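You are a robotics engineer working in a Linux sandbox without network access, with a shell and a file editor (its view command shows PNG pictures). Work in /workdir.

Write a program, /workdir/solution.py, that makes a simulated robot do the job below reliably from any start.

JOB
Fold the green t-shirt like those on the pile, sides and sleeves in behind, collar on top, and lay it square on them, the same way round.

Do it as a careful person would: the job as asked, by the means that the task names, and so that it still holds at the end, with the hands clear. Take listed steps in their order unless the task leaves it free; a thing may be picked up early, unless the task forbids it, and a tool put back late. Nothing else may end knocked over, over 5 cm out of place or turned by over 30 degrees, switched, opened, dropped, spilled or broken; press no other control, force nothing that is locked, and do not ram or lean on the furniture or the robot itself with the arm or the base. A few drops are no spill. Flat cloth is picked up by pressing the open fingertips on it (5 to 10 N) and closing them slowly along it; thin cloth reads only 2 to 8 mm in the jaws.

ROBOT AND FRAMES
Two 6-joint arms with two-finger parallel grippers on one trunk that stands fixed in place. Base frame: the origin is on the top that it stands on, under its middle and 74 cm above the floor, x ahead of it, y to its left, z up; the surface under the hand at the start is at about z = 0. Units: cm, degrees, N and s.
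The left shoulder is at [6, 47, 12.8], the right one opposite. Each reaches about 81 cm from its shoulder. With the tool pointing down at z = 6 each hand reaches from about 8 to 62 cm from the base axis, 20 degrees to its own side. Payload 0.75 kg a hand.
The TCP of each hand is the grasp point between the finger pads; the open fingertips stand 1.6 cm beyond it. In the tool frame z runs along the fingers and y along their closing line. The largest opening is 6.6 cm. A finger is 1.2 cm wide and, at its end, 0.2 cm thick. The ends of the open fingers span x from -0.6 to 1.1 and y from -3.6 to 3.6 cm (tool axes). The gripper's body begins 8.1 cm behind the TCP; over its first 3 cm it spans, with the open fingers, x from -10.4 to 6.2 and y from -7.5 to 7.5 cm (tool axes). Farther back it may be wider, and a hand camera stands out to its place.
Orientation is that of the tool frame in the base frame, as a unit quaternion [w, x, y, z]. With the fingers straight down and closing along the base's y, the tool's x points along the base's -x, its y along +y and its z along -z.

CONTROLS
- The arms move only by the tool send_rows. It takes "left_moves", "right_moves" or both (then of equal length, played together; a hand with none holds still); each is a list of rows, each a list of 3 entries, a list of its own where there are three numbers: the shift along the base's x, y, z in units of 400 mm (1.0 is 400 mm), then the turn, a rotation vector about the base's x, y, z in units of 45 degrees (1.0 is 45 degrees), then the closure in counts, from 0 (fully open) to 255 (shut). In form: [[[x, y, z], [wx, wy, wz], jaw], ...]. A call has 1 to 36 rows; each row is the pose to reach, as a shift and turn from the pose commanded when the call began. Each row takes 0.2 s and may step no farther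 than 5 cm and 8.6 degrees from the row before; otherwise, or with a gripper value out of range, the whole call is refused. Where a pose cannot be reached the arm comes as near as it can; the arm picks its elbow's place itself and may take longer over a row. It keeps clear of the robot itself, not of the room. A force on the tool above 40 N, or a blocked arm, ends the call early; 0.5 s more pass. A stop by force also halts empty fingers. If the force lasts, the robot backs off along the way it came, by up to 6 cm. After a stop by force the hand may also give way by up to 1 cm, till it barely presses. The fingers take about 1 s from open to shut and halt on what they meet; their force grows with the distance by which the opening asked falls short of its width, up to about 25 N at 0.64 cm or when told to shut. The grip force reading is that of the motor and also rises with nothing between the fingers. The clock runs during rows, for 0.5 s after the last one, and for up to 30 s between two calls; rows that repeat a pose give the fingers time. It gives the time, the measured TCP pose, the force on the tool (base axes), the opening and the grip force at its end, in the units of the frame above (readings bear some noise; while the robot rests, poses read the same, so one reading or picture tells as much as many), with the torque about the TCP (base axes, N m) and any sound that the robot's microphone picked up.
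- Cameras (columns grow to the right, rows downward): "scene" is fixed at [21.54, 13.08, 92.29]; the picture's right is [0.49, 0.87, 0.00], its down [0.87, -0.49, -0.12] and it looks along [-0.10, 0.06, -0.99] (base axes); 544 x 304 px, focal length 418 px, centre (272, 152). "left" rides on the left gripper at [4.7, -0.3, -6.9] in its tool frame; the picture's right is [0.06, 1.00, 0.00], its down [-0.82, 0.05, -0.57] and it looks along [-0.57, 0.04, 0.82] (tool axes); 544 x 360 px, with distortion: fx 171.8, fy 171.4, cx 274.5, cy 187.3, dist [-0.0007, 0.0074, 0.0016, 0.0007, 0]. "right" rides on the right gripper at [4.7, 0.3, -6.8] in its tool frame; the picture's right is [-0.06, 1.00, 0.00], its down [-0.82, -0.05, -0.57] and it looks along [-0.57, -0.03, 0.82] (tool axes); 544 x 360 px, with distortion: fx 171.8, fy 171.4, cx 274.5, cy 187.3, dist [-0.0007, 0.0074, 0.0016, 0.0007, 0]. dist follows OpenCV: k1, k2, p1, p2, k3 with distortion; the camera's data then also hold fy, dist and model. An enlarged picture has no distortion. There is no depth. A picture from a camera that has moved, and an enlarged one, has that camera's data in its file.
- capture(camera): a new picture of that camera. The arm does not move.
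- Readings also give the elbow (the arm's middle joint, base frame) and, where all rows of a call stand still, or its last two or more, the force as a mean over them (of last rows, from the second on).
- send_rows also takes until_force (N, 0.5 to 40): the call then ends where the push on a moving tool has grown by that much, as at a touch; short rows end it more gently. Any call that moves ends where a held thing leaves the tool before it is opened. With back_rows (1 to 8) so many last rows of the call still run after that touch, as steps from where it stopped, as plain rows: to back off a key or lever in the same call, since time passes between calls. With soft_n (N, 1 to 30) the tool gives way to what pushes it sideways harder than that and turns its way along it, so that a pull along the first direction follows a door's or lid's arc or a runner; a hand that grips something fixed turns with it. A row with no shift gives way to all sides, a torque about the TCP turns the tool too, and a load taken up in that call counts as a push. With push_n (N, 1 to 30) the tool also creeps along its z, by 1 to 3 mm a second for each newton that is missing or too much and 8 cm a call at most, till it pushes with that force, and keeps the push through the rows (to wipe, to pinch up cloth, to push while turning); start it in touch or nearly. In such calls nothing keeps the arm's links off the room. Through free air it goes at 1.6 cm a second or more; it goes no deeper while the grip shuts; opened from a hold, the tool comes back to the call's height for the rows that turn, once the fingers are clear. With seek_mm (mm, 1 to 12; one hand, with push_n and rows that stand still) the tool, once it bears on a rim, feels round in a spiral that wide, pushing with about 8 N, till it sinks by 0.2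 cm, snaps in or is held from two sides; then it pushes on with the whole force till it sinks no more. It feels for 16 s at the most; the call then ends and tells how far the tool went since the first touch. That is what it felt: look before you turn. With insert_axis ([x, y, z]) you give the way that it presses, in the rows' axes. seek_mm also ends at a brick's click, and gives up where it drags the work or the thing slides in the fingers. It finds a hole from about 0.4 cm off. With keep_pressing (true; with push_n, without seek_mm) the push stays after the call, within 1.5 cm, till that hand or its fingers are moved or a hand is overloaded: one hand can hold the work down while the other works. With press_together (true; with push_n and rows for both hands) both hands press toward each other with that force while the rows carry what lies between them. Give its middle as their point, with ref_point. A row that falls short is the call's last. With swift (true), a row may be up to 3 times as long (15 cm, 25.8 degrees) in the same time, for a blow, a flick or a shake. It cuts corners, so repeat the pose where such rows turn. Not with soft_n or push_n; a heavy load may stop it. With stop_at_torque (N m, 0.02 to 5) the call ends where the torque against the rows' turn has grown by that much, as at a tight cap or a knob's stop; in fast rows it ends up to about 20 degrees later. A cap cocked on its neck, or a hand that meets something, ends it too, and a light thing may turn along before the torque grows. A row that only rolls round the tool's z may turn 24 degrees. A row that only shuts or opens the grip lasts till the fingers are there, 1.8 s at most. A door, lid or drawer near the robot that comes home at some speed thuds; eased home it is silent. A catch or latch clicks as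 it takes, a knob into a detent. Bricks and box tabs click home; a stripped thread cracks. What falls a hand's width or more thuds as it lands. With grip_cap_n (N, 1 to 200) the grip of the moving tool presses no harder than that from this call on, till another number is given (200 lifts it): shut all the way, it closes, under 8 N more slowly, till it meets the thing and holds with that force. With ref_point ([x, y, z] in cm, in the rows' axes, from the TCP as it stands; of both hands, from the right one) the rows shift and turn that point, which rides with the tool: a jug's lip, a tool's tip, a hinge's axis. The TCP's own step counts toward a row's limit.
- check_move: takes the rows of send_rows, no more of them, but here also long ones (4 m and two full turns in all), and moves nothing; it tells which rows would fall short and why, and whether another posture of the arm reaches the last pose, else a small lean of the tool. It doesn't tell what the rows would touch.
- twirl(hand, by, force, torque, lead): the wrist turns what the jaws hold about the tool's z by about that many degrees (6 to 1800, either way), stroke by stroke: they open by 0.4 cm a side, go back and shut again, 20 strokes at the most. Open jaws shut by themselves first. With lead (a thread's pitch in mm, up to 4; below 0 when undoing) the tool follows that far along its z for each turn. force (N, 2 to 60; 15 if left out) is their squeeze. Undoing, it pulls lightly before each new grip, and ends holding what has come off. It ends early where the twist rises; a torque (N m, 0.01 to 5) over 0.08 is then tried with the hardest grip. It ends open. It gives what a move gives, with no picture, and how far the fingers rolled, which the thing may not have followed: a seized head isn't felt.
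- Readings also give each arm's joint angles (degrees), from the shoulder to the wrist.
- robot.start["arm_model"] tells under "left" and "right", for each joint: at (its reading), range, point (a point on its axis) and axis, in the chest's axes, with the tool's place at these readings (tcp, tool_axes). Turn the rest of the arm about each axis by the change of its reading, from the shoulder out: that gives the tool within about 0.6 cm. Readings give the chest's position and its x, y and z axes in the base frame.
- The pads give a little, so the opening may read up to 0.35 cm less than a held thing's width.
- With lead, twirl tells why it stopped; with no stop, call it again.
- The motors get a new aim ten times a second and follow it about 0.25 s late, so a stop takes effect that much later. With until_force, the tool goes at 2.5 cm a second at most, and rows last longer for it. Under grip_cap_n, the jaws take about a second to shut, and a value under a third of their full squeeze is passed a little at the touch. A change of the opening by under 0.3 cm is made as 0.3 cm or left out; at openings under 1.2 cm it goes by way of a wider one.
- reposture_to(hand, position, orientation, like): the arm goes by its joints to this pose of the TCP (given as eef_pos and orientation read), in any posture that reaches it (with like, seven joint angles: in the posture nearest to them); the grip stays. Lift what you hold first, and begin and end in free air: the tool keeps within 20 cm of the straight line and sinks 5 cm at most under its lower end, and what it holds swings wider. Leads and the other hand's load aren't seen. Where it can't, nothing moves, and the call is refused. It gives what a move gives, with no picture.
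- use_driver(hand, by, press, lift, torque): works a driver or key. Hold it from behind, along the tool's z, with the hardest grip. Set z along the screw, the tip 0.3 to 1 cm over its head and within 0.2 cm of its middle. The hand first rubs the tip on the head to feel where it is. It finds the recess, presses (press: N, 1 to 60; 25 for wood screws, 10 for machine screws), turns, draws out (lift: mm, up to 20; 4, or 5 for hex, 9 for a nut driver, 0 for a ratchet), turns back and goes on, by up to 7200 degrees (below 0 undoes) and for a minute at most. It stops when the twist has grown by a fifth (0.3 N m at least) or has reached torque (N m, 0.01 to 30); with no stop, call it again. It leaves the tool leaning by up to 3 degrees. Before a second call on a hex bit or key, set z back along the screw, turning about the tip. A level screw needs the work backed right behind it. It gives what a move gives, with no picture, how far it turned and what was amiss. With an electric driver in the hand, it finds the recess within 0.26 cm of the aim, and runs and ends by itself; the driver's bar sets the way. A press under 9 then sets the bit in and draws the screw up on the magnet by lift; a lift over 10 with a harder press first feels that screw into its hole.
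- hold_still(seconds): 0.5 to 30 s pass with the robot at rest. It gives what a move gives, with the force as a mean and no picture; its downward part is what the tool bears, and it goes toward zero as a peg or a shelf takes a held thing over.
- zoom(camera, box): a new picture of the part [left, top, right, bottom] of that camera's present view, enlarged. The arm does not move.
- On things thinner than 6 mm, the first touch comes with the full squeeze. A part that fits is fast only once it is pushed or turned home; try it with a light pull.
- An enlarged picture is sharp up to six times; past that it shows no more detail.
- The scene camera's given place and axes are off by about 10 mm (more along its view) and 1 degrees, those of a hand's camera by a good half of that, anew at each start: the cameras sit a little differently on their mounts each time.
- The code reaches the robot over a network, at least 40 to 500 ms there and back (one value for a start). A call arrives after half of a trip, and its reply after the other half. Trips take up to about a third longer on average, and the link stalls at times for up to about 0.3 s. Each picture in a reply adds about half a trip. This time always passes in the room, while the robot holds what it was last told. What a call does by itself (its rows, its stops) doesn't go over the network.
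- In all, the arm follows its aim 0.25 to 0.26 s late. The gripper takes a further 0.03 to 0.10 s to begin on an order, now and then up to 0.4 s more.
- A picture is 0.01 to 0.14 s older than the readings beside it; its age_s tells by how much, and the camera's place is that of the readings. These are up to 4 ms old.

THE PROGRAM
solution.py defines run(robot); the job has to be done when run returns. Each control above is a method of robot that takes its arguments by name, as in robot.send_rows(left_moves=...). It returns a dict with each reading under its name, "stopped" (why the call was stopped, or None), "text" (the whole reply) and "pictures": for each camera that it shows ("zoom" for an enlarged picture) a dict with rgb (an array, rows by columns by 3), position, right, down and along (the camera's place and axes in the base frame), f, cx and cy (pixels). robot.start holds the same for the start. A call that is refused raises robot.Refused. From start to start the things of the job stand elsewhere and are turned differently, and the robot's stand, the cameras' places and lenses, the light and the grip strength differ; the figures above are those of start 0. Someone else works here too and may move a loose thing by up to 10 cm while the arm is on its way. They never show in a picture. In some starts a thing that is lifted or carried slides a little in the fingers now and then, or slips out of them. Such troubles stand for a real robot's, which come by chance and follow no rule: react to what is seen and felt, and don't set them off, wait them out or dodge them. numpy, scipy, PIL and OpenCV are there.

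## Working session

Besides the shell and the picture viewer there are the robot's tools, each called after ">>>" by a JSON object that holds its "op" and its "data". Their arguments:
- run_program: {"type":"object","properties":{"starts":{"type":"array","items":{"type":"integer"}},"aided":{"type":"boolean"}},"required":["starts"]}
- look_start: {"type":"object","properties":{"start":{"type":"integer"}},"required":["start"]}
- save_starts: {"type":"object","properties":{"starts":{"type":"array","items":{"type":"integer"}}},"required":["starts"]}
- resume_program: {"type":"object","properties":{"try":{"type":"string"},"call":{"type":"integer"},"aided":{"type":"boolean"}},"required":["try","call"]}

Start 0 reads:
time: 0.0
left_eef_pos: [36.57, 34.03, 27.75]
left_orientation: [-0.005, 0.002, 1.0, 0.002]
left_wrist_force: [0.2, -0.1, 0.4]
left_torque: [-0.01, 0.01, -0.01]
left_gripper_width: 6.6
left_grip_force: 0.2
left_joint angles: [23.0, -4.1, 0.0, 85.3, 0.1, 99.5, 22.8]
left_elbow: [9.49, 45.5, 43.19]
right_eef_pos: [28.8, -2.07, 22.98]
right_orientation: [-0.004, -0.002, 1.0, -0.008]
right_wrist_force: [-0.1, -0.6, 0.2]
right_torque: [0.02, 0.01, -0.01]
right_gripper_width: 6.6
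right_grip_force: 0.0
right_joint angles: [63.1, 35.2, 0.0, 37.3, 0.1, 108.6, 62.8]
right_elbow: [16.01, -27.29, 33.91]
chest position: [-0.0, 0.01, 12.78]
chest axes: [[1.0, 0.0, 0.0], [0.0, 1.0, 0.0], [0.0, 0.0, 1.0]]
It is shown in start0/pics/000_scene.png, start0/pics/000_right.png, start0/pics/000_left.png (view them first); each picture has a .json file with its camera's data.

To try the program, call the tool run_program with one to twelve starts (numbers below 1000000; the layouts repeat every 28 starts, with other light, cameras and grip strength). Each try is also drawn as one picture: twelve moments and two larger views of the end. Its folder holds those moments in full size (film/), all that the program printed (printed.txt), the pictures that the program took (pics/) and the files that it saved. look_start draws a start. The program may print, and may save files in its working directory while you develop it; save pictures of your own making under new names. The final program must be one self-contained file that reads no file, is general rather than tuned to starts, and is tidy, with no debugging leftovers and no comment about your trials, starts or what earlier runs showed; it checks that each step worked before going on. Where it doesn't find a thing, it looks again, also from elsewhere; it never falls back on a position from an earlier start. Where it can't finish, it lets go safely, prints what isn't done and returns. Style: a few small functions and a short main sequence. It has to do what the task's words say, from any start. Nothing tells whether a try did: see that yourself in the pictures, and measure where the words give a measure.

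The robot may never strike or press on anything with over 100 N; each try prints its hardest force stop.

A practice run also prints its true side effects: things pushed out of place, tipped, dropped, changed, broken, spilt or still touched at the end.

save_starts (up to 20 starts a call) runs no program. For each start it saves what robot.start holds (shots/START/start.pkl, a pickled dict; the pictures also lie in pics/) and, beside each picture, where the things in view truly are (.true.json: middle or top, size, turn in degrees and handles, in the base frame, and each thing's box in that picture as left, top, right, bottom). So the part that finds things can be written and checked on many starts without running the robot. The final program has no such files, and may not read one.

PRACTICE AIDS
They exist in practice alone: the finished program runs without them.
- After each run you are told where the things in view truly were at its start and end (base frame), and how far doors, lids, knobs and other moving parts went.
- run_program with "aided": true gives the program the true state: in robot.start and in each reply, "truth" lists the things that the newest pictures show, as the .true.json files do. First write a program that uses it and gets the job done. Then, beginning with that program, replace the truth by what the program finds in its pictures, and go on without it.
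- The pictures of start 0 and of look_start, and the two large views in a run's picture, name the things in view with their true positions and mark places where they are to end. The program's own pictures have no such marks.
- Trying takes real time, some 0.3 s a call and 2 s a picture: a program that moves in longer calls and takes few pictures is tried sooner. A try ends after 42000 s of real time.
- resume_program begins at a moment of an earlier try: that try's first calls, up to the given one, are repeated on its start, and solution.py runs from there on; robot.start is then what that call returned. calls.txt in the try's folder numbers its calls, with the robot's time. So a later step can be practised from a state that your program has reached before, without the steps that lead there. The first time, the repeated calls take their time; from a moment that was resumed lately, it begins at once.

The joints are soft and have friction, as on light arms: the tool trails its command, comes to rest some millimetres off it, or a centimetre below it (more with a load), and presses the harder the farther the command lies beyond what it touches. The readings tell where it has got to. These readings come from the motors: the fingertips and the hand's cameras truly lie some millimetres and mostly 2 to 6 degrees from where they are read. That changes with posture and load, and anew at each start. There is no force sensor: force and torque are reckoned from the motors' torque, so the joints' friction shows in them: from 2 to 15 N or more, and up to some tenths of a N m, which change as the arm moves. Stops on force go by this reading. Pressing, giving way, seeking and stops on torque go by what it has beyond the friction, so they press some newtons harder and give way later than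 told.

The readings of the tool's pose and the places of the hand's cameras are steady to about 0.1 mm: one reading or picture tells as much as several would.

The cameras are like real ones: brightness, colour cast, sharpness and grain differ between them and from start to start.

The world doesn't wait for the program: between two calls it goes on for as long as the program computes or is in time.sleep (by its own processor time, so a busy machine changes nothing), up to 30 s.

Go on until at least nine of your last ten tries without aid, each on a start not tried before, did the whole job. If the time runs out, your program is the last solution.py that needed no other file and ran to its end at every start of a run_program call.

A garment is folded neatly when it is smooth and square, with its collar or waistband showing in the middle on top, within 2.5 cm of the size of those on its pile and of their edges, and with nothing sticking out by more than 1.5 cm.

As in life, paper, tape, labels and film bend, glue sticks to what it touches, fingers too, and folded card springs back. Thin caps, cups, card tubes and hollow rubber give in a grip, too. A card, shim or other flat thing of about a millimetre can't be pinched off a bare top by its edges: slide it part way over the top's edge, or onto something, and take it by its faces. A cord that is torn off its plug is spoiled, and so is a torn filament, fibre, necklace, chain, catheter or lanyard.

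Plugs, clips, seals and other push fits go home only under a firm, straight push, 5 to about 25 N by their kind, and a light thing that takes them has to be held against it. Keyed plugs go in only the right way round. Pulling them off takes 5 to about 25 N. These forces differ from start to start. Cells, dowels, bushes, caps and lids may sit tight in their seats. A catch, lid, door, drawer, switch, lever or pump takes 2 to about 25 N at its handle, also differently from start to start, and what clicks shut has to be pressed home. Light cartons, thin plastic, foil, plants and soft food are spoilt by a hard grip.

```bash
cd /workdir; ls -laR . | head -50; cat start0/pics/*.json; nproc; free -g; python3 -c "import cv2, scipy, numpy; print(cv2.__version__, scipy.__version__, numpy.__version__)"
```

```text
.:
total 16
drwxr-xr-x  4 agent agent 4096 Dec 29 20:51 .
drwxr-xr-x 22 root  root  4096 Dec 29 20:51 ..
drwxr-xr-x  2 agent agent 4096 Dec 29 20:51 pics
drwxr-xr-x  3 agent agent 4096 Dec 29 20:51 start0

./pics:
total 8
drwxr-xr-x 2 agent agent 4096 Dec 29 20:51 .
drwxr-xr-x 4 agent agent 4096 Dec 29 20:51 ..

./start0:
total 12
drwxr-xr-x 3 agent agent 4096 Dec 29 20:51 .
drwxr-xr-x 4 agent agent 4096 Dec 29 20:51 ..
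drwxr-xr-x 2 agent agent 4096 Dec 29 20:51 pics

./start0/pics:
total 644
drwxr-xr-x 2 agent agent   4096 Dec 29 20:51 .
drwxr-xr-x 3 agent agent   4096 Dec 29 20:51 ..
-rw-r--r-- 1 agent agent    273 Jan  1  1970 000_left.json
-rw-r--r-- 1 agent agent 183075 Jan  1  1970 000_left.png
-rw-r--r-- 1 agent agent    273 Jan  1  1970 000_right.json
-rw-r--r-- 1 agent agent 197865 Jan  1  1970 000_right.png
-rw-r--r-- 1 agent agent    194 Jan  1  1970 000_scene.json
-rw-r--r-- 1 agent agent 251745 Jan  1  1970 000_scene.png
{"position": [31.88, 33.66, 34.61], "right": [-0.0553, 0.9985, 0.0062], "down": [0.8241, 0.0422, 0.5649], "along": [0.5638, 0.0363, -0.8251], "f": 171.8, "cx": 274.5, "cy": 187.3, "fy": 171.4, "dist": [-0.0007, 0.0074, 0.0016, 0.0007, 0], "model": "radial", "age_s": 0.046}{"position": [24.18, -1.72, 29.77], "right": [0.0572, 0.9982, -0.0152], "down": [0.8224, -0.0385, 0.5675], "along": [0.566, -0.0449, -0.8232], "f": 171.8, "cx": 274.5, "cy": 187.3, "fy": 171.4, "dist": [-0.0007, 0.0074, 0.0016, 0.0007, 0], "model": "radial", "age_s": 0.03}{"position": [21.54, 13.08, 92.29], "right": [0.4885, 0.8726, 0.0], "down": [0.8667, -0.4852, -0.1158], "along": [-0.1011, 0.0566, -0.9933], "f": 417.6, "cx": 272.0, "cy": 152.0, "age_s": 0.038}2
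               total        used        free      shared  buff/cache   available
Mem:               3           0           3           0           0           3
Swap:              0           0           0
4.12.0 1.16.1 2.3.5
```

View /workdir/start0/pics/000_scene.png

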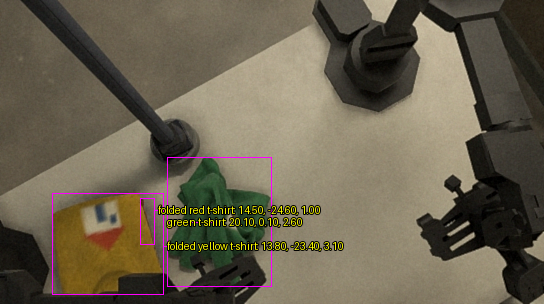

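View /workdir/start0/pics/000_right.png

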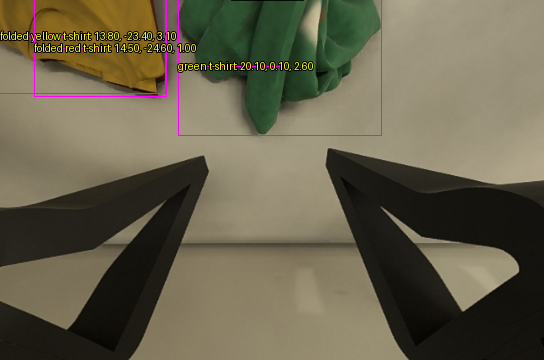

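View /workdir/start0/pics/000_left.png

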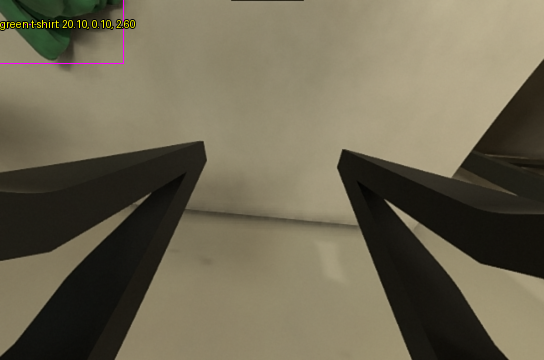

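>>> {"op": "save_starts", "data": {"starts": [0,1,2,3,4,5,6,7,8,9,10,11,12,13]}}

```text
shots/0: start.pkl, pics/000_scene.true.json, pics/000_right.true.json, pics/000_left.true.json
shots/1: start.pkl, pics/000_scene.true.json, pics/000_right.true.json, pics/000_left.true.json
shots/2: start.pkl, pics/000_scene.true.json, pics/000_right.true.json, pics/000_left.true.json
shots/3: start.pkl, pics/000_scene.true.json, pics/000_right.true.json, pics/000_left.true.json
shots/4: start.pkl, pics/000_scene.true.json, pics/000_right.true.json, pics/000_left.true.json
shots/5: start.pkl, pics/000_scene.true.json, pics/000_right.true.json, pics/000_left.true.json
shots/6: start.pkl, pics/000_scene.true.json, pics/000_right.true.json, pics/000_left.true.json
shots/7: start.pkl, pics/000_scene.true.json, pics/000_right.true.json, pics/000_left.true.json
shots/8: start.pkl, pics/000_scene.true.json, pics/000_right.true.json, pics/000_left.true.json
shots/9: start.pkl, pics/000_scene.true.json, pics/000_right.true.json, pics/000_left.true.json
shots/10: start.pkl, pics/000_scene.true.json, pics/000_right.true.json, pics/000_left.true.json
shots/11: start.pkl, pics/000_scene.true.json, pics/000_right.true.json, pics/000_left.true.json
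shots/12: start.pkl, pics/000_scene.true.json, pics/000_right.true.json, pics/000_left.true.json
shots/13: start.pkl, pics/000_scene.true.json, pics/000_right.true.json, pics/000_left.true.json
```

>>> {"op": "look_start", "data": {"start": 1}}

```text
time: 0.0
left_eef_pos: [26.42, 32.51, 33.93]
left_orientation: [-0.004, 0.0, 1.0, 0.004]
left_wrist_force: [0.4, 0.3, 0.1]
left_torque: [0.03, 0.05, 0.02]
left_gripper_width: 6.6
left_grip_force: 0.1
left_joint angles: [35.4, -16.4, 0.0, 85.7, -0.1, 111.4, 35.4]
left_elbow: [3.7, 48.59, 43.3]
right_eef_pos: [39.52, -46.92, 20.32]
right_orientation: [-0.007, 0.0, 1.0, -0.001]
right_wrist_force: [-0.7, -0.7, -0.2]
right_torque: [-0.02, -0.01, -0.02]
right_gripper_width: 6.6
right_grip_force: 0.0
right_joint angles: [0.1, -3.8, 0.0, 99.2, -0.1, 85.4, 0.1]
right_elbow: [9.99, -46.98, 43.1]
chest position: [0.01, -0.0, 12.81]
chest axes: [[1.0, 0.0, 0.0], [0.0, 1.0, 0.0], [0.0, 0.0, 1.0]]
pictures: runs/002_start1/pics/000_scene.png, runs/002_start1/pics/000_right.png, runs/002_start1/pics/000_left.png
```

>>> {"op": "save_starts", "data": {"starts": [14,15,16,17,18,19,20,21,22,23,24,25,26,27,28,29]}}

```text
shots/14: start.pkl, pics/000_scene.true.json, pics/000_right.true.json, pics/000_left.true.json
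shots/15: start.pkl, pics/000_scene.true.json, pics/000_right.true.json, pics/000_left.true.json
shots/16: start.pkl, pics/000_scene.true.json, pics/000_right.true.json, pics/000_left.true.json
shots/17: start.pkl, pics/000_scene.true.json, pics/000_right.true.json, pics/000_left.true.json
shots/18: start.pkl, pics/000_scene.true.json, pics/000_right.true.json, pics/000_left.true.json
shots/19: start.pkl, pics/000_scene.true.json, pics/000_right.true.json, pics/000_left.true.json
shots/20: start.pkl, pics/000_scene.true.json, pics/000_right.true.json, pics/000_left.true.json
shots/21: start.pkl, pics/000_scene.true.json, pics/000_right.true.json, pics/000_left.true.json
shots/22: start.pkl, pics/000_scene.true.json, pics/000_right.true.json, pics/000_left.true.json
shots/23: start.pkl, pics/000_scene.true.json, pics/000_right.true.json, pics/000_left.true.json
shots/24: start.pkl, pics/000_scene.true.json, pics/000_right.true.json, pics/000_left.true.json
shots/25: start.pkl, pics/000_scene.true.json, pics/000_right.true.json, pics/000_left.true.json
shots/26: start.pkl, pics/000_scene.true.json, pics/000_right.true.json, pics/000_left.true.json
shots/27: start.pkl, pics/000_scene.true.json, pics/000_right.true.json, pics/000_left.true.json
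shots/28: start.pkl, pics/000_scene.true.json, pics/000_right.true.json, pics/000_left.true.json
shots/29: start.pkl, pics/000_scene.true.json, pics/000_right.true.json, pics/000_left.true.json
```

```bash
cd /workdir; ls shots/0 shots/0/pics; cat shots/0/pics/000_scene.true.json; echo; python3 -c "
import pickle
s=pickle.load(open('shots/0/start.pkl','rb'))
for k,v in s.items():
    if k=='pictures':
        for c,p in v.items(): print(c,{a:(b.shape if hasattr(b,'shape') else b) for a,b in p.items()})
    else: print(k,':',v)
"
```

```text
shots/0:
pics
start.pkl

shots/0/pics:
000_left.json
000_left.png
000_left.true.json
000_right.json
000_right.png
000_right.true.json
000_scene.json
000_scene.png
000_scene.true.json
{"time_s": 0.0, "things": [{"name": "green t-shirt", "centre": [20.1, 0.1, 2.6], "corners": [[20.8, 12.1, 0.3], [5.6, 3.9, 0.8], [19.0, -12.8, 0.5], [32.9, -3.8, 3.0]], "top_z": 8.0, "own_corners": [[20.4, -5.9, 0.6], [16.9, -1.8, 0.2], [23.6, -0.1, 0.1], [6.3, 4.9, 0.7]], "lies_open": 0.2, "neck": [17.9, 5.2, 0.2], "box": [167, 157, 271, 286]}, {"name": "folded yellow t-shirt", "centre": [13.8, -23.4, 3.1], "size": [21.5, 24.4, 2.1], "yaw": -106.0, "tilt": 0, "foot_top_z": [2.1, 4.1], "box": [52, 193, 163, 294]}, {"name": "folded red t-shirt", "centre": [14.5, -24.6, 1.0], "size": [21.5, 24.4, 2.1], "yaw": -108.0, "tilt": 0, "foot_top_z": [-0.2, 2.2], "box": [140, 198, 154, 244]}]}
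stopped : None
text : time: 0.0
left_eef_pos: [36.57, 34.03, 27.75]
left_orientation: [-0.005, 0.002, 1.0, 0.002]
left_wrist_force: [0.2, -0.1, 0.4]
left_torque: [-0.01, 0.01, -0.01]
left_gripper_width: 6.6
left_grip_force: 0.2
left_joint angles: [23.0, -4.1, 0.0, 85.3, 0.1, 99.5, 22.8]
left_elbow: [9.49, 45.5, 43.19]
right_eef_pos: [28.8, -2.07, 22.98]
right_orientation: [-0.004, -0.002, 1.0, -0.008]
right_wrist_force: [-0.1, -0.6, 0.2]
right_torque: [0.02, 0.01, -0.01]
right_gripper_width: 6.6
right_grip_force: 0.0
right_joint angles: [63.1, 35.2, 0.0, 37.3, 0.1, 108.6, 62.8]
right_elbow: [16.01, -27.29, 33.91]
chest position: [-0.0, 0.01, 12.78]
chest axes: [[1.0, 0.0, 0.0], [0.0, 1.0, 0.0], [0.0, 0.0, 1.0]]
time : 0.0
left_eef_pos : [36.57, 34.03, 27.75]
left_orientation : [-0.005, 0.002, 1.0, 0.002]
left_wrist_force : [0.2, -0.1, 0.4]
left_torque : [-0.01, 0.01, -0.01]
left_gripper_width : 6.6
left_grip_force : 0.2
left_joint angles : [23.0, -4.1, 0.0, 85.3, 0.1, 99.5, 22.8]
left_elbow : [9.49, 45.5, 43.19]
right_eef_pos : [28.8, -2.07, 22.98]
right_orientation : [-0.004, -0.002, 1.0, -0.008]
right_wrist_force : [-0.1, -0.6, 0.2]
right_torque : [0.02, 0.01, -0.01]
right_gripper_width : 6.6
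right_grip_force : 0.0
right_joint angles : [63.1, 35.2, 0.0, 37.3, 0.1, 108.6, 62.8]
right_elbow : [16.01, -27.29, 33.91]
chest position : [-0.0, 0.01, 12.78]
chest axes : [[1.0, 0.0, 0.0], [0.0, 1.0, 0.0], [0.0, 0.0, 1.0]]
scene {'position': (3,), 'right': (3,), 'down': (3,), 'along': (3,), 'f': 417.6, 'cx': 272.0, 'cy': 152.0, 'age_s': 0.038, 'rgb': (304, 544, 3)}
right {'position': (3,), 'right': (3,), 'down': (3,), 'along': (3,), 'f': 171.8, 'cx': 274.5, 'cy': 187.3, 'fy': 171.4, 'dist': (5,), 'model': 'radial', 'age_s': 0.03, 'rgb': (360, 544, 3)}
left {'position': (3,), 'right': (3,), 'down': (3,), 'along': (3,), 'f': 171.8, 'cx': 274.5, 'cy': 187.3, 'fy': 171.4, 'dist': (5,), 'model': 'radial', 'age_s': 0.046, 'rgb': (360, 544, 3)}
arm_model : {'left': {'at': [22.97, -4.06, 0.0, 85.32, 0.06, 99.47, 22.76], 'range': [[-175.0, 175.0], [-104.0, 70.0], [0.0, 0.0], [2.0, 178.0], [-175.0, 175.0], [-105.0, 126.0], [-175.0, 175.0]], 'point': [[6.0, 47.0, -4.8], [6.0, 47.0, 0.0], [6.0, 47.0, 0.0], [9.51, 45.51, 30.35], [27.71, 37.8, 33.39], [36.81, 33.94, 34.91], [36.69, 33.98, 24.44]], 'axis': [[0.0, 0.0, -1.0], [0.3903, 0.9207, 0.0], [0.0, 0.0, 0.0], [0.3903, 0.9207, 0.0], [-0.91, 0.3857, -0.152], [0.3904, 0.9206, -0.001], [0.0121, -0.004, 0.9999]], 'slides': [False, False, False, False, False, False, False], 'tcp': [36.58, 34.02, 14.94], 'tool_axes': [[-0.9999, 0.0031, 0.0113], [0.0031, 1.0, 0.004], [-0.0113, 0.004, -0.9999]]}, 'right': {'at': [63.05, 35.15, 0.0, 37.32, 0.08, 108.57, 62.82], 'range': [[-175.0, 175.0], [-104.0, 70.0], [0.0, 0.0], [2.0, 178.0], [-175.0, 175.0], [-105.0, 126.0], [-175.0, 175.0]], 'point': [[6.0, -47.0, -4.8], [6.0, -47.0, 0.0], [6.0, -47.0, 0.0], [16.03, -27.26, 21.1], [24.68, -10.26, 27.13], [29.0, -1.76, 30.14], [28.9, -1.93, 19.67]], 'axis':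 [[0.0, 0.0, 1.0], [-0.8914, 0.4532, 0.0], [0.0, 0.0, 0.0], [-0.8914, 0.4532, 0.0], [0.4322, 0.85, 0.3011], [-0.8916, 0.4528, 0.0014], [-0.0095, -0.0156, -0.9998]], 'slides': [False, False, False, False, False, False, False], 'tcp': [28.82, -2.07, 10.17], 'tool_axes': [[-1.0, -0.0037, 0.0087], [-0.0038, 0.9999, -0.0156], [-0.0087, -0.0156, -0.9998]]}}
```

```bash
cd /workdir; mkdir -p tools view; cat > tools/sheet.py <<'E'
import pickle, numpy as np, cv2, json
ims=[]
for i in range(30):
    s=pickle.load(open(f'shots/{i}/start.pkl','rb'))
    p=s['pictures']['scene']
    im=p['rgb'][:,:,::-1].copy()
    cv2.putText(im,str(i),(5,20),0,0.7,(0,0,255),2)
    ims.append(im)
    print(i,np.round(p['position'],1),np.round(p['right'],2),np.round(p['along'],2),p['f'],im.shape, s['left_eef_pos'],s['right_eef_pos'], s['arm_model']['left']['point'][1], s['chest position'])
    seen={}
    for c in ['scene','left','right']:
        t=json.load(open(f'shots/{i}/pics/000_{c}.true.json'))
        for th in t['things']: seen[th['name']]=th
    for th in seen.values():
        print('    ',{k:v for k,v in th.items() if k not in('box','corners')})
for k in range(0,30,15):
    sub=ims[k:k+15]
    rows=[np.hstack(sub[r:r+3]) for r in range(0,15,3)]
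    cv2.imwrite(f'view/sheet{k}.png',np.vstack(rows))
E
python3 tools/sheet.py
```

```text
0 [21.5 13.1 92.3] [0.49 0.87 0.  ] [-0.1   0.06 -0.99] 417.6 (304, 544, 3) [36.57, 34.03, 27.75] [28.8, -2.07, 22.98] [6.0, 47.0, 0.0] [-0.0, 0.01, 12.78]
     {'name': 'green t-shirt', 'centre': [20.1, 0.1, 2.6], 'top_z': 8.0, 'own_corners': [[20.4, -5.9, 0.6], [16.9, -1.8, 0.2], [23.6, -0.1, 0.1], [6.3, 4.9, 0.7]], 'lies_open': 0.2, 'neck': [17.9, 5.2, 0.2]}
     {'name': 'folded yellow t-shirt', 'centre': [13.8, -23.4, 3.1], 'size': [21.5, 24.4, 2.1], 'yaw': -106.0, 'tilt': 0, 'foot_top_z': [2.1, 4.1]}
     {'name': 'folded red t-shirt', 'centre': [14.5, -24.6, 1.0], 'size': [21.5, 24.4, 2.1], 'yaw': -108.0, 'tilt': 0, 'foot_top_z': [-0.2, 2.2]}
1 [  1.3   8.1 105. ] [-0.32 -0.95  0.  ] [ 0.28 -0.09 -0.96] 417.6 (304, 544, 3) [26.42, 32.51, 33.93] [39.52, -46.92, 20.32] [6.0, 47.0, 0.0] [0.01, -0.0, 12.81]
     {'name': 'green t-shirt', 'centre': [12.4, 19.2, 2.6], 'top_z': 8.0, 'own_corners': [[15.8, 14.4, 0.6], [10.7, 15.9, 0.2], [15.4, 20.9, 0.1], [-1.8, 15.9, 0.7]], 'lies_open': 0.2, 'neck': [7.7, 22.3, 0.2]}
     {'name': 'folded yellow t-shirt', 'centre': [6.1, -25.1, 3.1], 'size': [21.5, 24.4, 2.1], 'yaw': -77.0, 'tilt': 0, 'foot_top_z': [2.1, 4.1]}
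     {'name': 'folded red t-shirt', 'centre': [7.4, -25.0, 1.0], 'size': [21.5, 24.4, 2.1], 'yaw': -80.0, 'tilt': 0, 'foot_top_z': [-0.2, 2.2]}
2 [ -0.8   8.7 107.2] [-0.24 -0.97  0.  ] [ 0.28 -0.07 -0.96] 417.6 (304, 544, 3) [26.03, 38.35, 32.3] [39.54, -46.96, 20.31] [6.0, 47.0, 0.0] [0.01, 0.02, 12.79]
     {'name': 'green t-shirt', 'centre': [15.2, 17.7, 2.6], 'top_z': 8.0, 'own_corners': [[17.6, 12.2, 0.6], [12.8, 14.8, 0.2], [18.5, 18.7, 0.1], [0.6, 17.4, 0.7]], 'lies_open': 0.2, 'neck': [11.3, 21.6, 0.2]}
     {'name': 'folded yellow t-shirt', 'centre': [13.8, -23.0, 3.1], 'size': [21.5, 24.4, 2.1], 'yaw': -80.0, 'tilt': 0, 'foot_top_z': [2.1, 4.1]}
     {'name': 'folded red t-shirt', 'centre': [15.1, -22.9, 1.0], 'size': [21.5, 24.4, 2.1], 'yaw': -83.0, 'tilt': 0, 'foot_top_z': [-0.2, 2.2]}
3 [ -5.1   1.5 111.9] [ 0.05 -1.    0.  ] [ 0.26  0.01 -0.97] 417.6 (304, 544, 3) [38.4, 46.53, 26.53] [39.55, -46.9, 20.33] [6.0, 47.0, 0.0] [-0.01, -0.0, 12.8]
     {'name': 'green t-shirt', 'centre': [20.1, 19.0, 2.6], 'top_z': 8.0, 'own_corners': [[23.3, 13.9, 0.6], [18.2, 15.8, 0.2], [23.3, 20.5, 0.1], [5.7, 16.5, 0.7]], 'lies_open': 0.2, 'neck': [15.7, 22.3, 0.2]}
     {'name': 'folded yellow t-shirt', 'centre': [13.9, -25.1, 3.1], 'size': [21.5, 24.4, 2.1], 'yaw': -90.0, 'tilt': 0, 'foot_top_z': [2.1, 4.1]}
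     {'name': 'folded red t-shirt', 'centre': [14.8, -26.0, 1.0], 'size': [21.5, 24.4, 2.1], 'yaw': -93.0, 'tilt': 0, 'foot_top_z': [-0.2, 2.2]}
4 [-10.8   8.6 109.4] [-0.11 -0.99  0.  ] [ 0.35 -0.04 -0.94] 417.6 (304, 544, 3) [29.94, 45.85, 25.41] [39.53, -46.97, 20.33] [6.0, 47.0, 0.0] [-0.0, -0.0, 12.81]
     {'name': 'green t-shirt', 'centre': [17.2, 16.9, 2.6], 'top_z': 8.0, 'own_corners': [[20.2, 11.7, 0.6], [15.2, 13.7, 0.2], [20.4, 18.3, 0.1], [2.8, 14.9, 0.7]], 'lies_open': 0.2, 'neck': [12.9, 20.4, 0.2]}
     {'name': 'folded yellow t-shirt', 'centre': [14.2, -25.5, 3.1], 'size': [21.5, 24.4, 2.1], 'yaw': -104.0, 'tilt': 0, 'foot_top_z': [2.1, 4.1]}
5 [  3.4  -6.2 107.9] [ 0.21 -0.98  0.  ] [ 0.17  0.04 -0.98] 417.6 (304, 544, 3) [32.88, 34.6, 30.56] [39.54, -46.98, 20.34] [6.0, 47.0, 0.0] [-0.0, -0.0, 12.81]
     {'name': 'green t-shirt', 'centre': [22.3, 19.6, 2.6], 'top_z': 8.0, 'own_corners': [[24.4, 14.0, 0.6], [19.8, 16.9, 0.2], [25.7, 20.5, 0.1], [7.7, 20.0, 0.7]], 'lies_open': 0.2, 'neck': [18.6, 23.8, 0.2]}
     {'name': 'folded yellow t-shirt', 'centre': [17.0, -21.8, 3.1], 'size': [21.5, 24.4, 2.1], 'yaw': -61.0, 'tilt': 0, 'foot_top_z': [2.1, 4.1]}
     {'name': 'folded red t-shirt', 'centre': [18.3, -21.9, 1.0], 'size': [21.5, 24.4, 2.1], 'yaw': -63.0, 'tilt': 0, 'foot_top_z': [-0.2, 2.2]}
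6 [  4.8  -4.2 108.5] [ 0.29 -0.96  0.  ] [ 0.17  0.05 -0.98] 390.0 (304, 544, 3) [23.11, 34.95, 36.35] [39.52, -47.1, 20.35] [6.0, 47.0, 0.0] [-0.0, 0.01, 12.78]
     {'name': 'green t-shirt', 'centre': [20.8, 15.9, 2.6], 'top_z': 8.0, 'own_corners': [[20.9, 10.0, 0.6], [17.5, 14.2, 0.2], [24.3, 15.6, 0.1], [7.2, 21.2, 0.7]], 'lies_open': 0.21, 'neck': [18.7, 21.1, 0.2]}
     {'name': 'folded yellow t-shirt', 'centre': [16.4, -23.8, 3.1], 'size': [21.5, 24.4, 2.1], 'yaw': -106.0, 'tilt': 0, 'foot_top_z': [2.1, 4.1]}
     {'name': 'folded red t-shirt', 'centre': [17.2, -25.0, 1.0], 'size': [21.5, 24.4, 2.1], 'yaw': -108.0, 'tilt': 0, 'foot_top_z': [-0.2, 2.2]}
7 [-5.4 -6.  84.4] [ 0.44 -0.9   0.  ] [ 0.32  0.16 -0.94] 358.9 (304, 544, 3) [26.93, 23.0, 32.01] [28.89, -0.67, 22.95] [6.0, 47.0, 0.0] [-0.01, 0.01, 12.79]
     {'name': 'green t-shirt', 'centre': [21.0, 11.6, 2.6], 'top_z': 8.0, 'own_corners': [[20.9, 5.6, 0.6], [17.7, 9.9, 0.2], [24.5, 11.2, 0.1], [7.6, 17.4, 0.7]], 'lies_open': 0.2, 'neck': [19.1, 16.8, 0.2]}
     {'name': 'folded yellow t-shirt', 'centre': [14.2, -24.4, 3.1], 'size': [21.5, 24.4, 2.1], 'yaw': -115.0, 'tilt': 0, 'foot_top_z': [2.1, 4.1]}
     {'name': 'folded red t-shirt', 'centre': [14.7, -25.0, 1.0], 'size': [21.5, 24.4, 2.1], 'yaw': -118.0, 'tilt': 0, 'foot_top_z': [-0.2, 2.2]}
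8 [ -1.9 -27.4 106.7] [ 0.5  -0.87  0.  ] [ 0.39  0.23 -0.89] 417.6 (304, 544, 3) [36.96, 43.14, 31.02] [39.52, -47.06, 20.31] [6.0, 47.0, 0.0] [0.0, 0.01, 12.79]
     {'name': 'green t-shirt', 'centre': [23.6, 18.2, 2.6], 'top_z': 8.0, 'own_corners': [[24.8, 12.4, 0.6], [20.7, 15.8, 0.2], [27.0, 18.6, 0.1], [9.2, 20.8, 0.7]], 'lies_open': 0.2, 'neck': [20.5, 22.9, 0.2]}
     {'name': 'folded yellow t-shirt', 'centre': [20.5, -24.1, 3.1], 'size': [21.5, 24.4, 2.1], 'yaw': -93.0, 'tilt': 0, 'foot_top_z': [2.1, 4.1]}
     {'name': 'folded red t-shirt', 'centre': [21.4, -25.3, 1.0], 'size': [21.5, 24.4, 2.1], 'yaw': -96.0, 'tilt': 0, 'foot_top_z': [-0.2, 2.2]}
9 [ -8.5  13.6 108.3] [-0.28 -0.96  0.  ] [ 0.34 -0.1  -0.93] 417.6 (304, 544, 3) [31.84, 41.07, 25.5] [39.57, -47.1, 20.34] [6.0, 47.0, 0.0] [-0.0, 0.01, 12.82]
     {'name': 'green t-shirt', 'centre': [15.3, 11.5, 2.6], 'top_z': 8.0, 'own_corners': [[15.1, 5.5, 0.6], [12.0, 9.9, 0.2], [18.8, 11.0, 0.1], [2.0, 17.4, 0.7]], 'lies_open': 0.21, 'neck': [13.5, 16.7, 0.2]}
     {'name': 'folded yellow t-shirt', 'centre': [11.1, -21.7, 3.1], 'size': [21.5, 24.4, 2.1], 'yaw': -109.0, 'tilt': 0, 'foot_top_z': [2.1, 4.1]}
10 [  3.9 -11.5 110. ] [ 0.22 -0.98  0.  ] [ 0.26  0.06 -0.96] 417.6 (304, 544, 3) [38.09, 40.85, 27.54] [39.56, -47.01, 20.36] [6.0, 47.0, 0.0] [0.01, 0.01, 12.8]
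     {'name': 'green t-shirt', 'centre': [22.9, 14.1, 2.6], 'top_z': 8.0, 'own_corners': [[25.9, 8.9, 0.6], [20.9, 10.9, 0.2], [26.1, 15.5, 0.1], [8.5, 12.0, 0.7]], 'lies_open': 0.2, 'neck': [18.6, 17.6, 0.2]}
11 [ 7.2  3.3 87.4] [-0.07 -1.    0.  ] [ 0.12 -0.01 -0.99] 353.2 (304, 544, 3) [28.11, 21.53, 30.78] [28.73, -2.77, 22.94] [6.0, 47.0, 0.0] [-0.0, 0.01, 12.8]
     {'name': 'green t-shirt', 'centre': [18.7, 7.8, 2.6], 'top_z': 8.0, 'own_corners': [[19.4, 1.9, 0.6], [15.6, 5.7, 0.2], [22.2, 7.9, 0.1], [4.6, 11.7, 0.7]], 'lies_open': 0.2, 'neck': [16.1, 12.7, 0.2]}
     {'name': 'folded yellow t-shirt', 'centre': [24.3, -25.6, 3.1], 'size': [21.5, 24.4, 2.1], 'yaw': -74.0, 'tilt': 0, 'foot_top_z': [2.1, 4.1]}
     {'name': 'folded red t-shirt', 'centre': [25.7, -25.4, 1.0], 'size': [21.5, 24.4, 2.1], 'yaw': -77.0, 'tilt': 0, 'foot_top_z': [-0.2, 2.2]}
12 [  2.5  10.6 108.7] [-0.27 -0.96  0.  ] [ 0.25 -0.07 -0.96] 417.6 (304, 544, 3) [33.65, 39.06, 32.41] [39.56, -46.91, 20.35] [6.0, 47.0, 0.0] [0.0, -0.0, 12.8]
     {'name': 'green t-shirt', 'centre': [20.7, 11.2, 2.6], 'top_z': 8.0, 'own_corners': [[25.1, 7.0, 0.6], [19.7, 7.6, 0.2], [23.4, 13.4, 0.1], [7.4, 5.1, 0.7]], 'lies_open': 0.2, 'neck': [15.6, 13.3, 0.2]}
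     {'name': 'folded yellow t-shirt', 'centre': [20.1, -22.4, 3.1], 'size': [21.5, 24.4, 2.1], 'yaw': -73.0, 'tilt': 0, 'foot_top_z': [2.1, 4.1]}
     {'name': 'folded red t-shirt', 'centre': [21.5, -22.1, 1.0], 'size': [21.5, 24.4, 2.1], 'yaw': -75.0, 'tilt': 0, 'foot_top_z': [-0.2, 2.2]}
13 [  1.1 -18.4 110.8] [ 0.3  -0.95  0.  ] [ 0.19  0.06 -0.98] 417.6 (304, 544, 3) [33.25, 45.56, 34.89] [39.49, -47.04, 20.31] [6.0, 47.0, 0.0] [0.01, 0.01, 12.8]
     {'name': 'green t-shirt', 'centre': [17.0, 16.8, 2.6], 'top_z': 8.0, 'own_corners': [[20.4, 11.9, 0.6], [15.2, 13.5, 0.2], [20.1, 18.5, 0.1], [2.7, 13.7, 0.7]], 'lies_open': 0.2, 'neck': [12.4, 20.0, 0.2]}
     {'name': 'folded yellow t-shirt', 'centre': [11.4, -22.2, 3.1], 'size': [21.5, 24.4, 2.1], 'yaw': -80.0, 'tilt': 0, 'foot_top_z': [2.1, 4.1]}
     {'name': 'folded red t-shirt', 'centre': [12.8, -22.0, 1.0], 'size': [21.5, 24.4, 2.1], 'yaw': -82.0, 'tilt': 0, 'foot_top_z': [-0.2, 2.2]}
14 [  0.5  25.9 106.2] [-0.9  -0.44  0.  ] [ 0.2  -0.41 -0.89] 402.9 (304, 544, 3) [27.26, 41.8, 36.31] [39.57, -47.05, 20.33] [6.0, 47.0, 0.0] [0.01, -0.0, 12.82]
     {'name': 'green t-shirt', 'centre': [23.1, 14.1, 2.6], 'top_z': 8.0, 'own_corners': [[23.2, 8.2, 0.6], [19.8, 12.4, 0.2], [26.6, 13.8, 0.1], [9.5, 19.4, 0.7]], 'lies_open': 0.2, 'neck': [21.0, 19.3, 0.2]}
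     {'name': 'folded yellow t-shirt', 'centre': [21.9, -15.9, 3.1], 'size': [21.5, 24.4, 2.1], 'yaw': -119.0, 'tilt': 0, 'foot_top_z': [2.1, 4.1]}
     {'name': 'folded red t-shirt', 'centre': [22.4, -16.6, 1.0], 'size': [21.5, 24.4, 2.1], 'yaw': -122.0, 'tilt': 0, 'foot_top_z': [-0.2, 2.2]}
15 [ -3.4 -13.8 107.1] [ 0.21 -0.98  0.  ] [ 0.31  0.07 -0.95] 417.6 (304, 544, 3) [34.11, 37.4, 27.21] [39.57, -47.08, 20.35] [6.0, 47.0, 0.0] [0.01, 0.0, 12.81]
     {'name': 'green t-shirt', 'centre': [22.4, 19.1, 2.6], 'top_z': 8.0, 'own_corners': [[22.3, 13.1, 0.6], [19.1, 17.4, 0.2], [25.9, 18.7, 0.1], [9.0, 24.8, 0.7]], 'lies_open': 0.21, 'neck': [20.5, 24.3, 0.2]}
     {'name': 'folded yellow t-shirt', 'centre': [19.0, -22.7, 3.1], 'size': [21.5, 24.4, 2.1], 'yaw': -94.0, 'tilt': 0, 'foot_top_z': [2.1, 4.1]}
     {'name': 'folded red t-shirt', 'centre': [19.9, -24.0, 1.0], 'size': [21.5, 24.4, 2.1], 'yaw': -97.0, 'tilt': 0, 'foot_top_z': [-0.2, 2.2]}
16 [  3.1   0.7 106.5] [-0.04 -1.    0.  ] [ 0.24 -0.01 -0.97] 417.6 (304, 544, 3) [25.72, 33.02, 34.76] [39.55, -46.96, 20.35] [6.0, 47.0, 0.0] [-0.01, -0.01, 12.81]
     {'name': 'green t-shirt', 'centre': [12.6, 16.6, 2.6], 'top_z': 8.0, 'own_corners': [[16.5, 12.0, 0.6], [11.2, 13.1, 0.2], [15.5, 18.5, 0.1], [-1.3, 12.1, 0.7]], 'lies_open': 0.2, 'neck': [7.8, 19.3, 0.2]}
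     {'name': 'folded yellow t-shirt', 'centre': [13.0, -20.8, 3.1], 'size': [21.5, 24.4, 2.1], 'yaw': -100.0, 'tilt': 0, 'foot_top_z': [2.1, 4.1]}
     {'name': 'folded red t-shirt', 'centre': [13.9, -22.4, 1.0], 'size': [21.5, 24.4, 2.1], 'yaw': -102.0, 'tilt': 0, 'foot_top_z': [-0.2, 2.2]}
17 [  7.9  -1.2 107.9] [ 0.07 -1.    0.  ] [ 0.24  0.02 -0.97] 313.7 (304, 544, 3) [26.73, 32.25, 35.18] [39.56, -46.98, 20.36] [6.0, 47.0, 0.0] [-0.02, -0.01, 12.8]
     {'name': 'green t-shirt', 'centre': [19.2, 15.3, 2.6], 'top_z': 8.0, 'own_corners': [[21.7, 9.9, 0.6], [16.9, 12.3, 0.2], [22.5, 16.4, 0.1], [4.6, 14.6, 0.7]], 'lies_open': 0.2, 'neck': [15.2, 19.2, 0.2]}
     {'name': 'folded yellow t-shirt', 'centre': [18.6, -25.5, 3.1], 'size': [21.5, 24.4, 2.1], 'yaw': -95.0, 'tilt': 0, 'foot_top_z': [2.1, 4.1]}
     {'name': 'folded red t-shirt', 'centre': [19.5, -26.8, 1.0], 'size': [21.5, 24.4, 2.1], 'yaw': -97.0, 'tilt': 0, 'foot_top_z': [-0.2, 2.2]}
18 [-11.9   4.  103.9] [-0.1  -0.99  0.  ] [ 0.37 -0.04 -0.93] 417.6 (304, 544, 3) [28.0, 34.39, 31.93] [39.53, -46.94, 20.31] [6.0, 47.0, 0.0] [-0.0, -0.0, 12.8]
     {'name': 'green t-shirt', 'centre': [19.1, 13.0, 2.6], 'top_z': 8.0, 'own_corners': [[20.3, 7.2, 0.6], [16.2, 10.6, 0.2], [22.5, 13.4, 0.1], [4.7, 15.5, 0.7]], 'lies_open': 0.21, 'neck': [16.0, 17.7, 0.2]}
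     {'name': 'folded yellow t-shirt', 'centre': [10.4, -21.6, 3.1], 'size': [21.5, 24.4, 2.1], 'yaw': -84.0, 'tilt': 0, 'foot_top_z': [2.1, 4.1]}
     {'name': 'folded red t-shirt', 'centre': [11.8, -21.9, 1.0], 'size': [21.5, 24.4, 2.1], 'yaw': -87.0, 'tilt': 0, 'foot_top_z': [-0.2, 2.2]}
19 [  7.4  -3.4 114.2] [ 0.01 -1.    0.  ] [ 0.2   0.   -0.98] 401.1 (304, 544, 3) [31.57, 47.69, 25.41] [39.58, -47.07, 20.36] [6.0, 47.0, 0.0] [0.0, 0.03, 12.8]
     {'name': 'green t-shirt', 'centre': [12.6, 13.9, 2.6], 'top_z': 8.0, 'own_corners': [[14.1, 8.1, 0.6], [9.8, 11.3, 0.2], [16.0, 14.4, 0.1], [-1.9, 15.7, 0.7]], 'lies_open': 0.2, 'neck': [9.3, 18.4, 0.2]}
     {'name': 'folded yellow t-shirt', 'centre': [13.0, -20.8, 3.1], 'size': [21.5, 24.4, 2.1], 'yaw': -99.0, 'tilt': 0, 'foot_top_z': [2.1, 4.1]}
     {'name': 'folded red t-shirt', 'centre': [13.8, -22.4, 1.0], 'size': [21.5, 24.4, 2.1], 'yaw': -102.0, 'tilt': 0, 'foot_top_z': [-0.2, 2.2]}
20 [ 13.2   3.3 111.6] [-0.85 -0.53  0.  ] [ 0.03 -0.05 -1.  ] 229.0 (304, 544, 3) [29.54, 40.03, 30.42] [39.58, -46.89, 20.35] [6.0, 47.0, 0.0] [-0.0, 0.01, 12.8]
     {'name': 'green t-shirt', 'centre': [17.6, 14.8, 2.6], 'top_z': 8.0, 'own_corners': [[18.3, 8.9, 0.6], [14.5, 12.7, 0.2], [21.1, 14.9, 0.1], [3.5, 18.6, 0.7]], 'lies_open': 0.2, 'neck': [15.0, 19.7, 0.2]}
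     {'name': 'folded yellow t-shirt', 'centre': [16.5, -22.0, 3.1], 'size': [21.5, 24.4, 2.1], 'yaw': -99.0, 'tilt': 0, 'foot_top_z': [2.1, 4.1]}
     {'name': 'folded red t-shirt', 'centre': [17.3, -23.6, 1.0], 'size': [21.5, 24.4, 2.1], 'yaw': -102.0, 'tilt': 0, 'foot_top_z': [-0.2, 2.2]}
21 [  3.  -13.1 105.6] [ 0.22 -0.97  0.  ] [ 0.22  0.05 -0.97] 417.6 (304, 544, 3) [28.17, 31.0, 34.4] [39.54, -46.94, 20.34] [6.0, 47.0, 0.0] [0.01, 0.01, 12.8]
     {'name': 'green t-shirt', 'centre': [20.8, 18.2, 2.6], 'top_z': 8.0, 'own_corners': [[22.2, 12.4, 0.6], [18.0, 15.7, 0.2], [24.2, 18.6, 0.1], [6.3, 20.1, 0.7]], 'lies_open': 0.2, 'neck': [17.5, 22.7, 0.2]}
     {'name': 'folded yellow t-shirt', 'centre': [22.9, -23.0, 3.1], 'size': [21.5, 24.4, 2.1], 'yaw': -103.0, 'tilt': 0, 'foot_top_z': [2.1, 4.1]}
     {'name': 'folded red t-shirt', 'centre': [23.6, -24.3, 1.0], 'size': [21.5, 24.4, 2.1], 'yaw': -106.0, 'tilt': 0, 'foot_top_z': [-0.2, 2.2]}
22 [  8.6  -7.7 111.1] [-0.09 -1.    0.  ] [ 0.1  -0.01 -1.  ] 417.6 (304, 544, 3) [32.28, 40.28, 28.6] [39.56, -47.07, 20.3] [6.0, 47.0, 0.0] [-0.01, 0.02, 12.8]
     {'name': 'green t-shirt', 'centre': [17.1, 15.3, 2.6], 'top_z': 8.0, 'own_corners': [[19.0, 9.6, 0.6], [14.5, 12.6, 0.2], [20.5, 16.1, 0.1], [2.5, 16.2, 0.7]], 'lies_open': 0.21, 'neck': [13.6, 19.6, 0.2]}
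     {'name': 'folded yellow t-shirt', 'centre': [4.8, -24.3, 3.1], 'size': [21.5, 24.4, 2.1], 'yaw': -90.0, 'tilt': 0, 'foot_top_z': [2.1, 4.1]}
     {'name': 'folded red t-shirt', 'centre': [5.8, -25.1, 1.0], 'size': [21.5, 24.4, 2.1], 'yaw': -92.0, 'tilt': 0, 'foot_top_z': [-0.2, 2.2]}
23 [ 12.6  -5.4 111.6] [ 0.11 -0.99  0.  ] [ 0.23  0.03 -0.97] 287.8 (304, 544, 3) [28.82, 40.04, 28.02] [39.54, -46.99, 20.36] [6.0, 47.0, 0.0] [0.01, 0.01, 12.78]
     {'name': 'green t-shirt', 'centre': [20.2, 9.8, 2.6], 'top_z': 8.0, 'own_corners': [[22.7, 4.4, 0.6], [17.9, 6.8, 0.2], [23.5, 10.9, 0.1], [5.6, 9.0, 0.7]], 'lies_open': 0.2, 'neck': [16.1, 13.6, 0.2]}
     {'name': 'folded yellow t-shirt', 'centre': [21.0, -22.3, 3.1], 'size': [21.5, 24.4, 2.1], 'yaw': -62.0, 'tilt': 0, 'foot_top_z': [2.1, 4.1]}
     {'name': 'folded red t-shirt', 'centre': [22.3, -22.5, 1.0], 'size': [21.5, 24.4, 2.1], 'yaw': -65.0, 'tilt': 0, 'foot_top_z': [-0.2, 2.2]}
24 [ -3.5  -5.7 106.6] [ 0.12 -0.99  0.  ] [ 0.24  0.03 -0.97] 417.6 (304, 544, 3) [29.22, 34.61, 30.05] [39.51, -47.09, 20.35] [6.0, 47.0, 0.0] [0.01, 0.01, 12.8]
     {'name': 'green t-shirt', 'centre': [22.4, 10.1, 2.6], 'top_z': 8.0, 'own_corners': [[24.1, 4.3, 0.6], [19.7, 7.5, 0.2], [25.9, 10.7, 0.1], [7.9, 11.6, 0.7]], 'lies_open': 0.21, 'neck': [19.1, 14.5, 0.2]}
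     {'name': 'folded yellow t-shirt', 'centre': [17.1, -24.4, 3.1], 'size': [21.5, 24.4, 2.1], 'yaw': -73.0, 'tilt': 0, 'foot_top_z': [2.1, 4.1]}
     {'name': 'folded red t-shirt', 'centre': [18.4, -24.2, 1.0], 'size': [21.5, 24.4, 2.1], 'yaw': -76.0, 'tilt': 0, 'foot_top_z': [-0.2, 2.2]}
25 [ -5.3   5.6 106.8] [-0.12 -0.99  0.  ] [ 0.32 -0.04 -0.95] 417.6 (304, 544, 3) [31.62, 37.22, 29.31] [39.52, -46.98, 20.34] [6.0, 47.0, 0.0] [-0.02, 0.01, 12.8]
     {'name': 'green t-shirt', 'centre': [13.8, 14.1, 2.6], 'top_z': 8.0, 'own_corners': [[17.2, 9.3, 0.6], [12.1, 10.8, 0.2], [16.8, 15.8, 0.1], [-0.4, 10.8, 0.7]], 'lies_open': 0.21, 'neck': [9.1, 17.2, 0.2]}
26 [  7.1   0.8 115. ] [ 0.16 -0.99  0.  ] [ 0.23  0.04 -0.97] 285.9 (304, 544, 3) [30.68, 45.46, 25.81] [39.52, -47.0, 20.36] [6.0, 47.0, 0.0] [0.0, 0.01, 12.8]
     {'name': 'green t-shirt', 'centre': [18.4, 14.8, 2.6], 'top_z': 8.0, 'own_corners': [[19.0, 8.9, 0.6], [15.3, 12.8, 0.2], [21.9, 14.8, 0.1], [4.4, 19.0, 0.7]], 'lies_open': 0.21, 'neck': [15.9, 19.8, 0.2]}
     {'name': 'folded yellow t-shirt', 'centre': [17.2, -23.2, 3.1], 'size': [21.5, 24.4, 2.1], 'yaw': -106.0, 'tilt': 0, 'foot_top_z': [2.1, 4.1]}
     {'name': 'folded red t-shirt', 'centre': [17.9, -24.4, 1.0], 'size': [21.5, 24.4, 2.1], 'yaw': -109.0, 'tilt': 0, 'foot_top_z': [-0.2, 2.2]}
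27 [  9.8   3.9 109.5] [-0.17 -0.99  0.  ] [ 0.17 -0.03 -0.98] 417.6 (304, 544, 3) [32.82, 38.53, 28.35] [39.58, -47.02, 20.38] [6.0, 47.0, 0.0] [0.01, -0.01, 12.82]
     {'name': 'green t-shirt', 'centre': [12.5, 18.4, 2.6], 'top_z': 8.0, 'own_corners': [[12.4, 12.4, 0.6], [9.2, 16.7, 0.2], [16.0, 18.0, 0.1], [-0.9, 24.2, 0.7]], 'lies_open': 0.2, 'neck': [10.6, 23.6, 0.2]}
     {'name': 'folded yellow t-shirt', 'centre': [22.2, -13.9, 3.1], 'size': [21.5, 24.4, 2.1], 'yaw': -70.0, 'tilt': 0, 'foot_top_z': [2.1, 4.1]}
     {'name': 'folded red t-shirt', 'centre': [23.5, -13.8, 1.0], 'size': [21.5, 24.4, 2.1], 'yaw': -72.0, 'tilt': 0, 'foot_top_z': [-0.2, 2.2]}
28 [ 9.8 15.4 89.6] [-0.77 -0.63  0.  ] [ 0.14 -0.17 -0.98] 417.6 (304, 544, 3) [33.03, 25.55, 26.35] [35.14, -3.94, 22.94] [6.0, 47.0, 0.0] [0.01, -0.01, 12.81]
     {'name': 'green t-shirt', 'centre': [20.1, 0.1, 2.6], 'top_z': 8.0, 'own_corners': [[20.4, -5.9, 0.6], [16.9, -1.8, 0.2], [23.6, -0.1, 0.1], [6.3, 4.9, 0.7]], 'lies_open': 0.2, 'neck': [17.9, 5.2, 0.2]}
     {'name': 'folded yellow t-shirt', 'centre': [13.8, -23.4, 3.1], 'size': [21.5, 24.4, 2.1], 'yaw': -106.0, 'tilt': 0, 'foot_top_z': [2.1, 4.1]}
     {'name': 'folded red t-shirt', 'centre': [14.5, -24.6, 1.0], 'size': [21.5, 24.4, 2.1], 'yaw': -108.0, 'tilt': 0, 'foot_top_z': [-0.2, 2.2]}
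29 [  6.2   1.1 111.4] [ 0.18 -0.98  0.  ] [ 0.22  0.04 -0.97] 347.6 (304, 544, 3) [31.74, 41.24, 33.66] [39.53, -46.92, 20.32] [6.0, 47.0, 0.0] [0.02, 0.01, 12.82]
     {'name': 'green t-shirt', 'centre': [12.4, 19.2, 2.6], 'top_z': 8.0, 'own_corners': [[15.8, 14.4, 0.6], [10.7, 15.9, 0.2], [15.4, 20.9, 0.1], [-1.8, 15.9, 0.7]], 'lies_open': 0.2, 'neck': [7.7, 22.3, 0.2]}
     {'name': 'folded yellow t-shirt', 'centre': [6.1, -25.1, 3.1], 'size': [21.5, 24.4, 2.1], 'yaw': -77.0, 'tilt': 0, 'foot_top_z': [2.1, 4.1]}
     {'name': 'folded red t-shirt', 'centre': [7.4, -25.0, 1.0], 'size': [21.5, 24.4, 2.1], 'yaw': -80.0, 'tilt': 0, 'foot_top_z': [-0.2, 2.2]}
```

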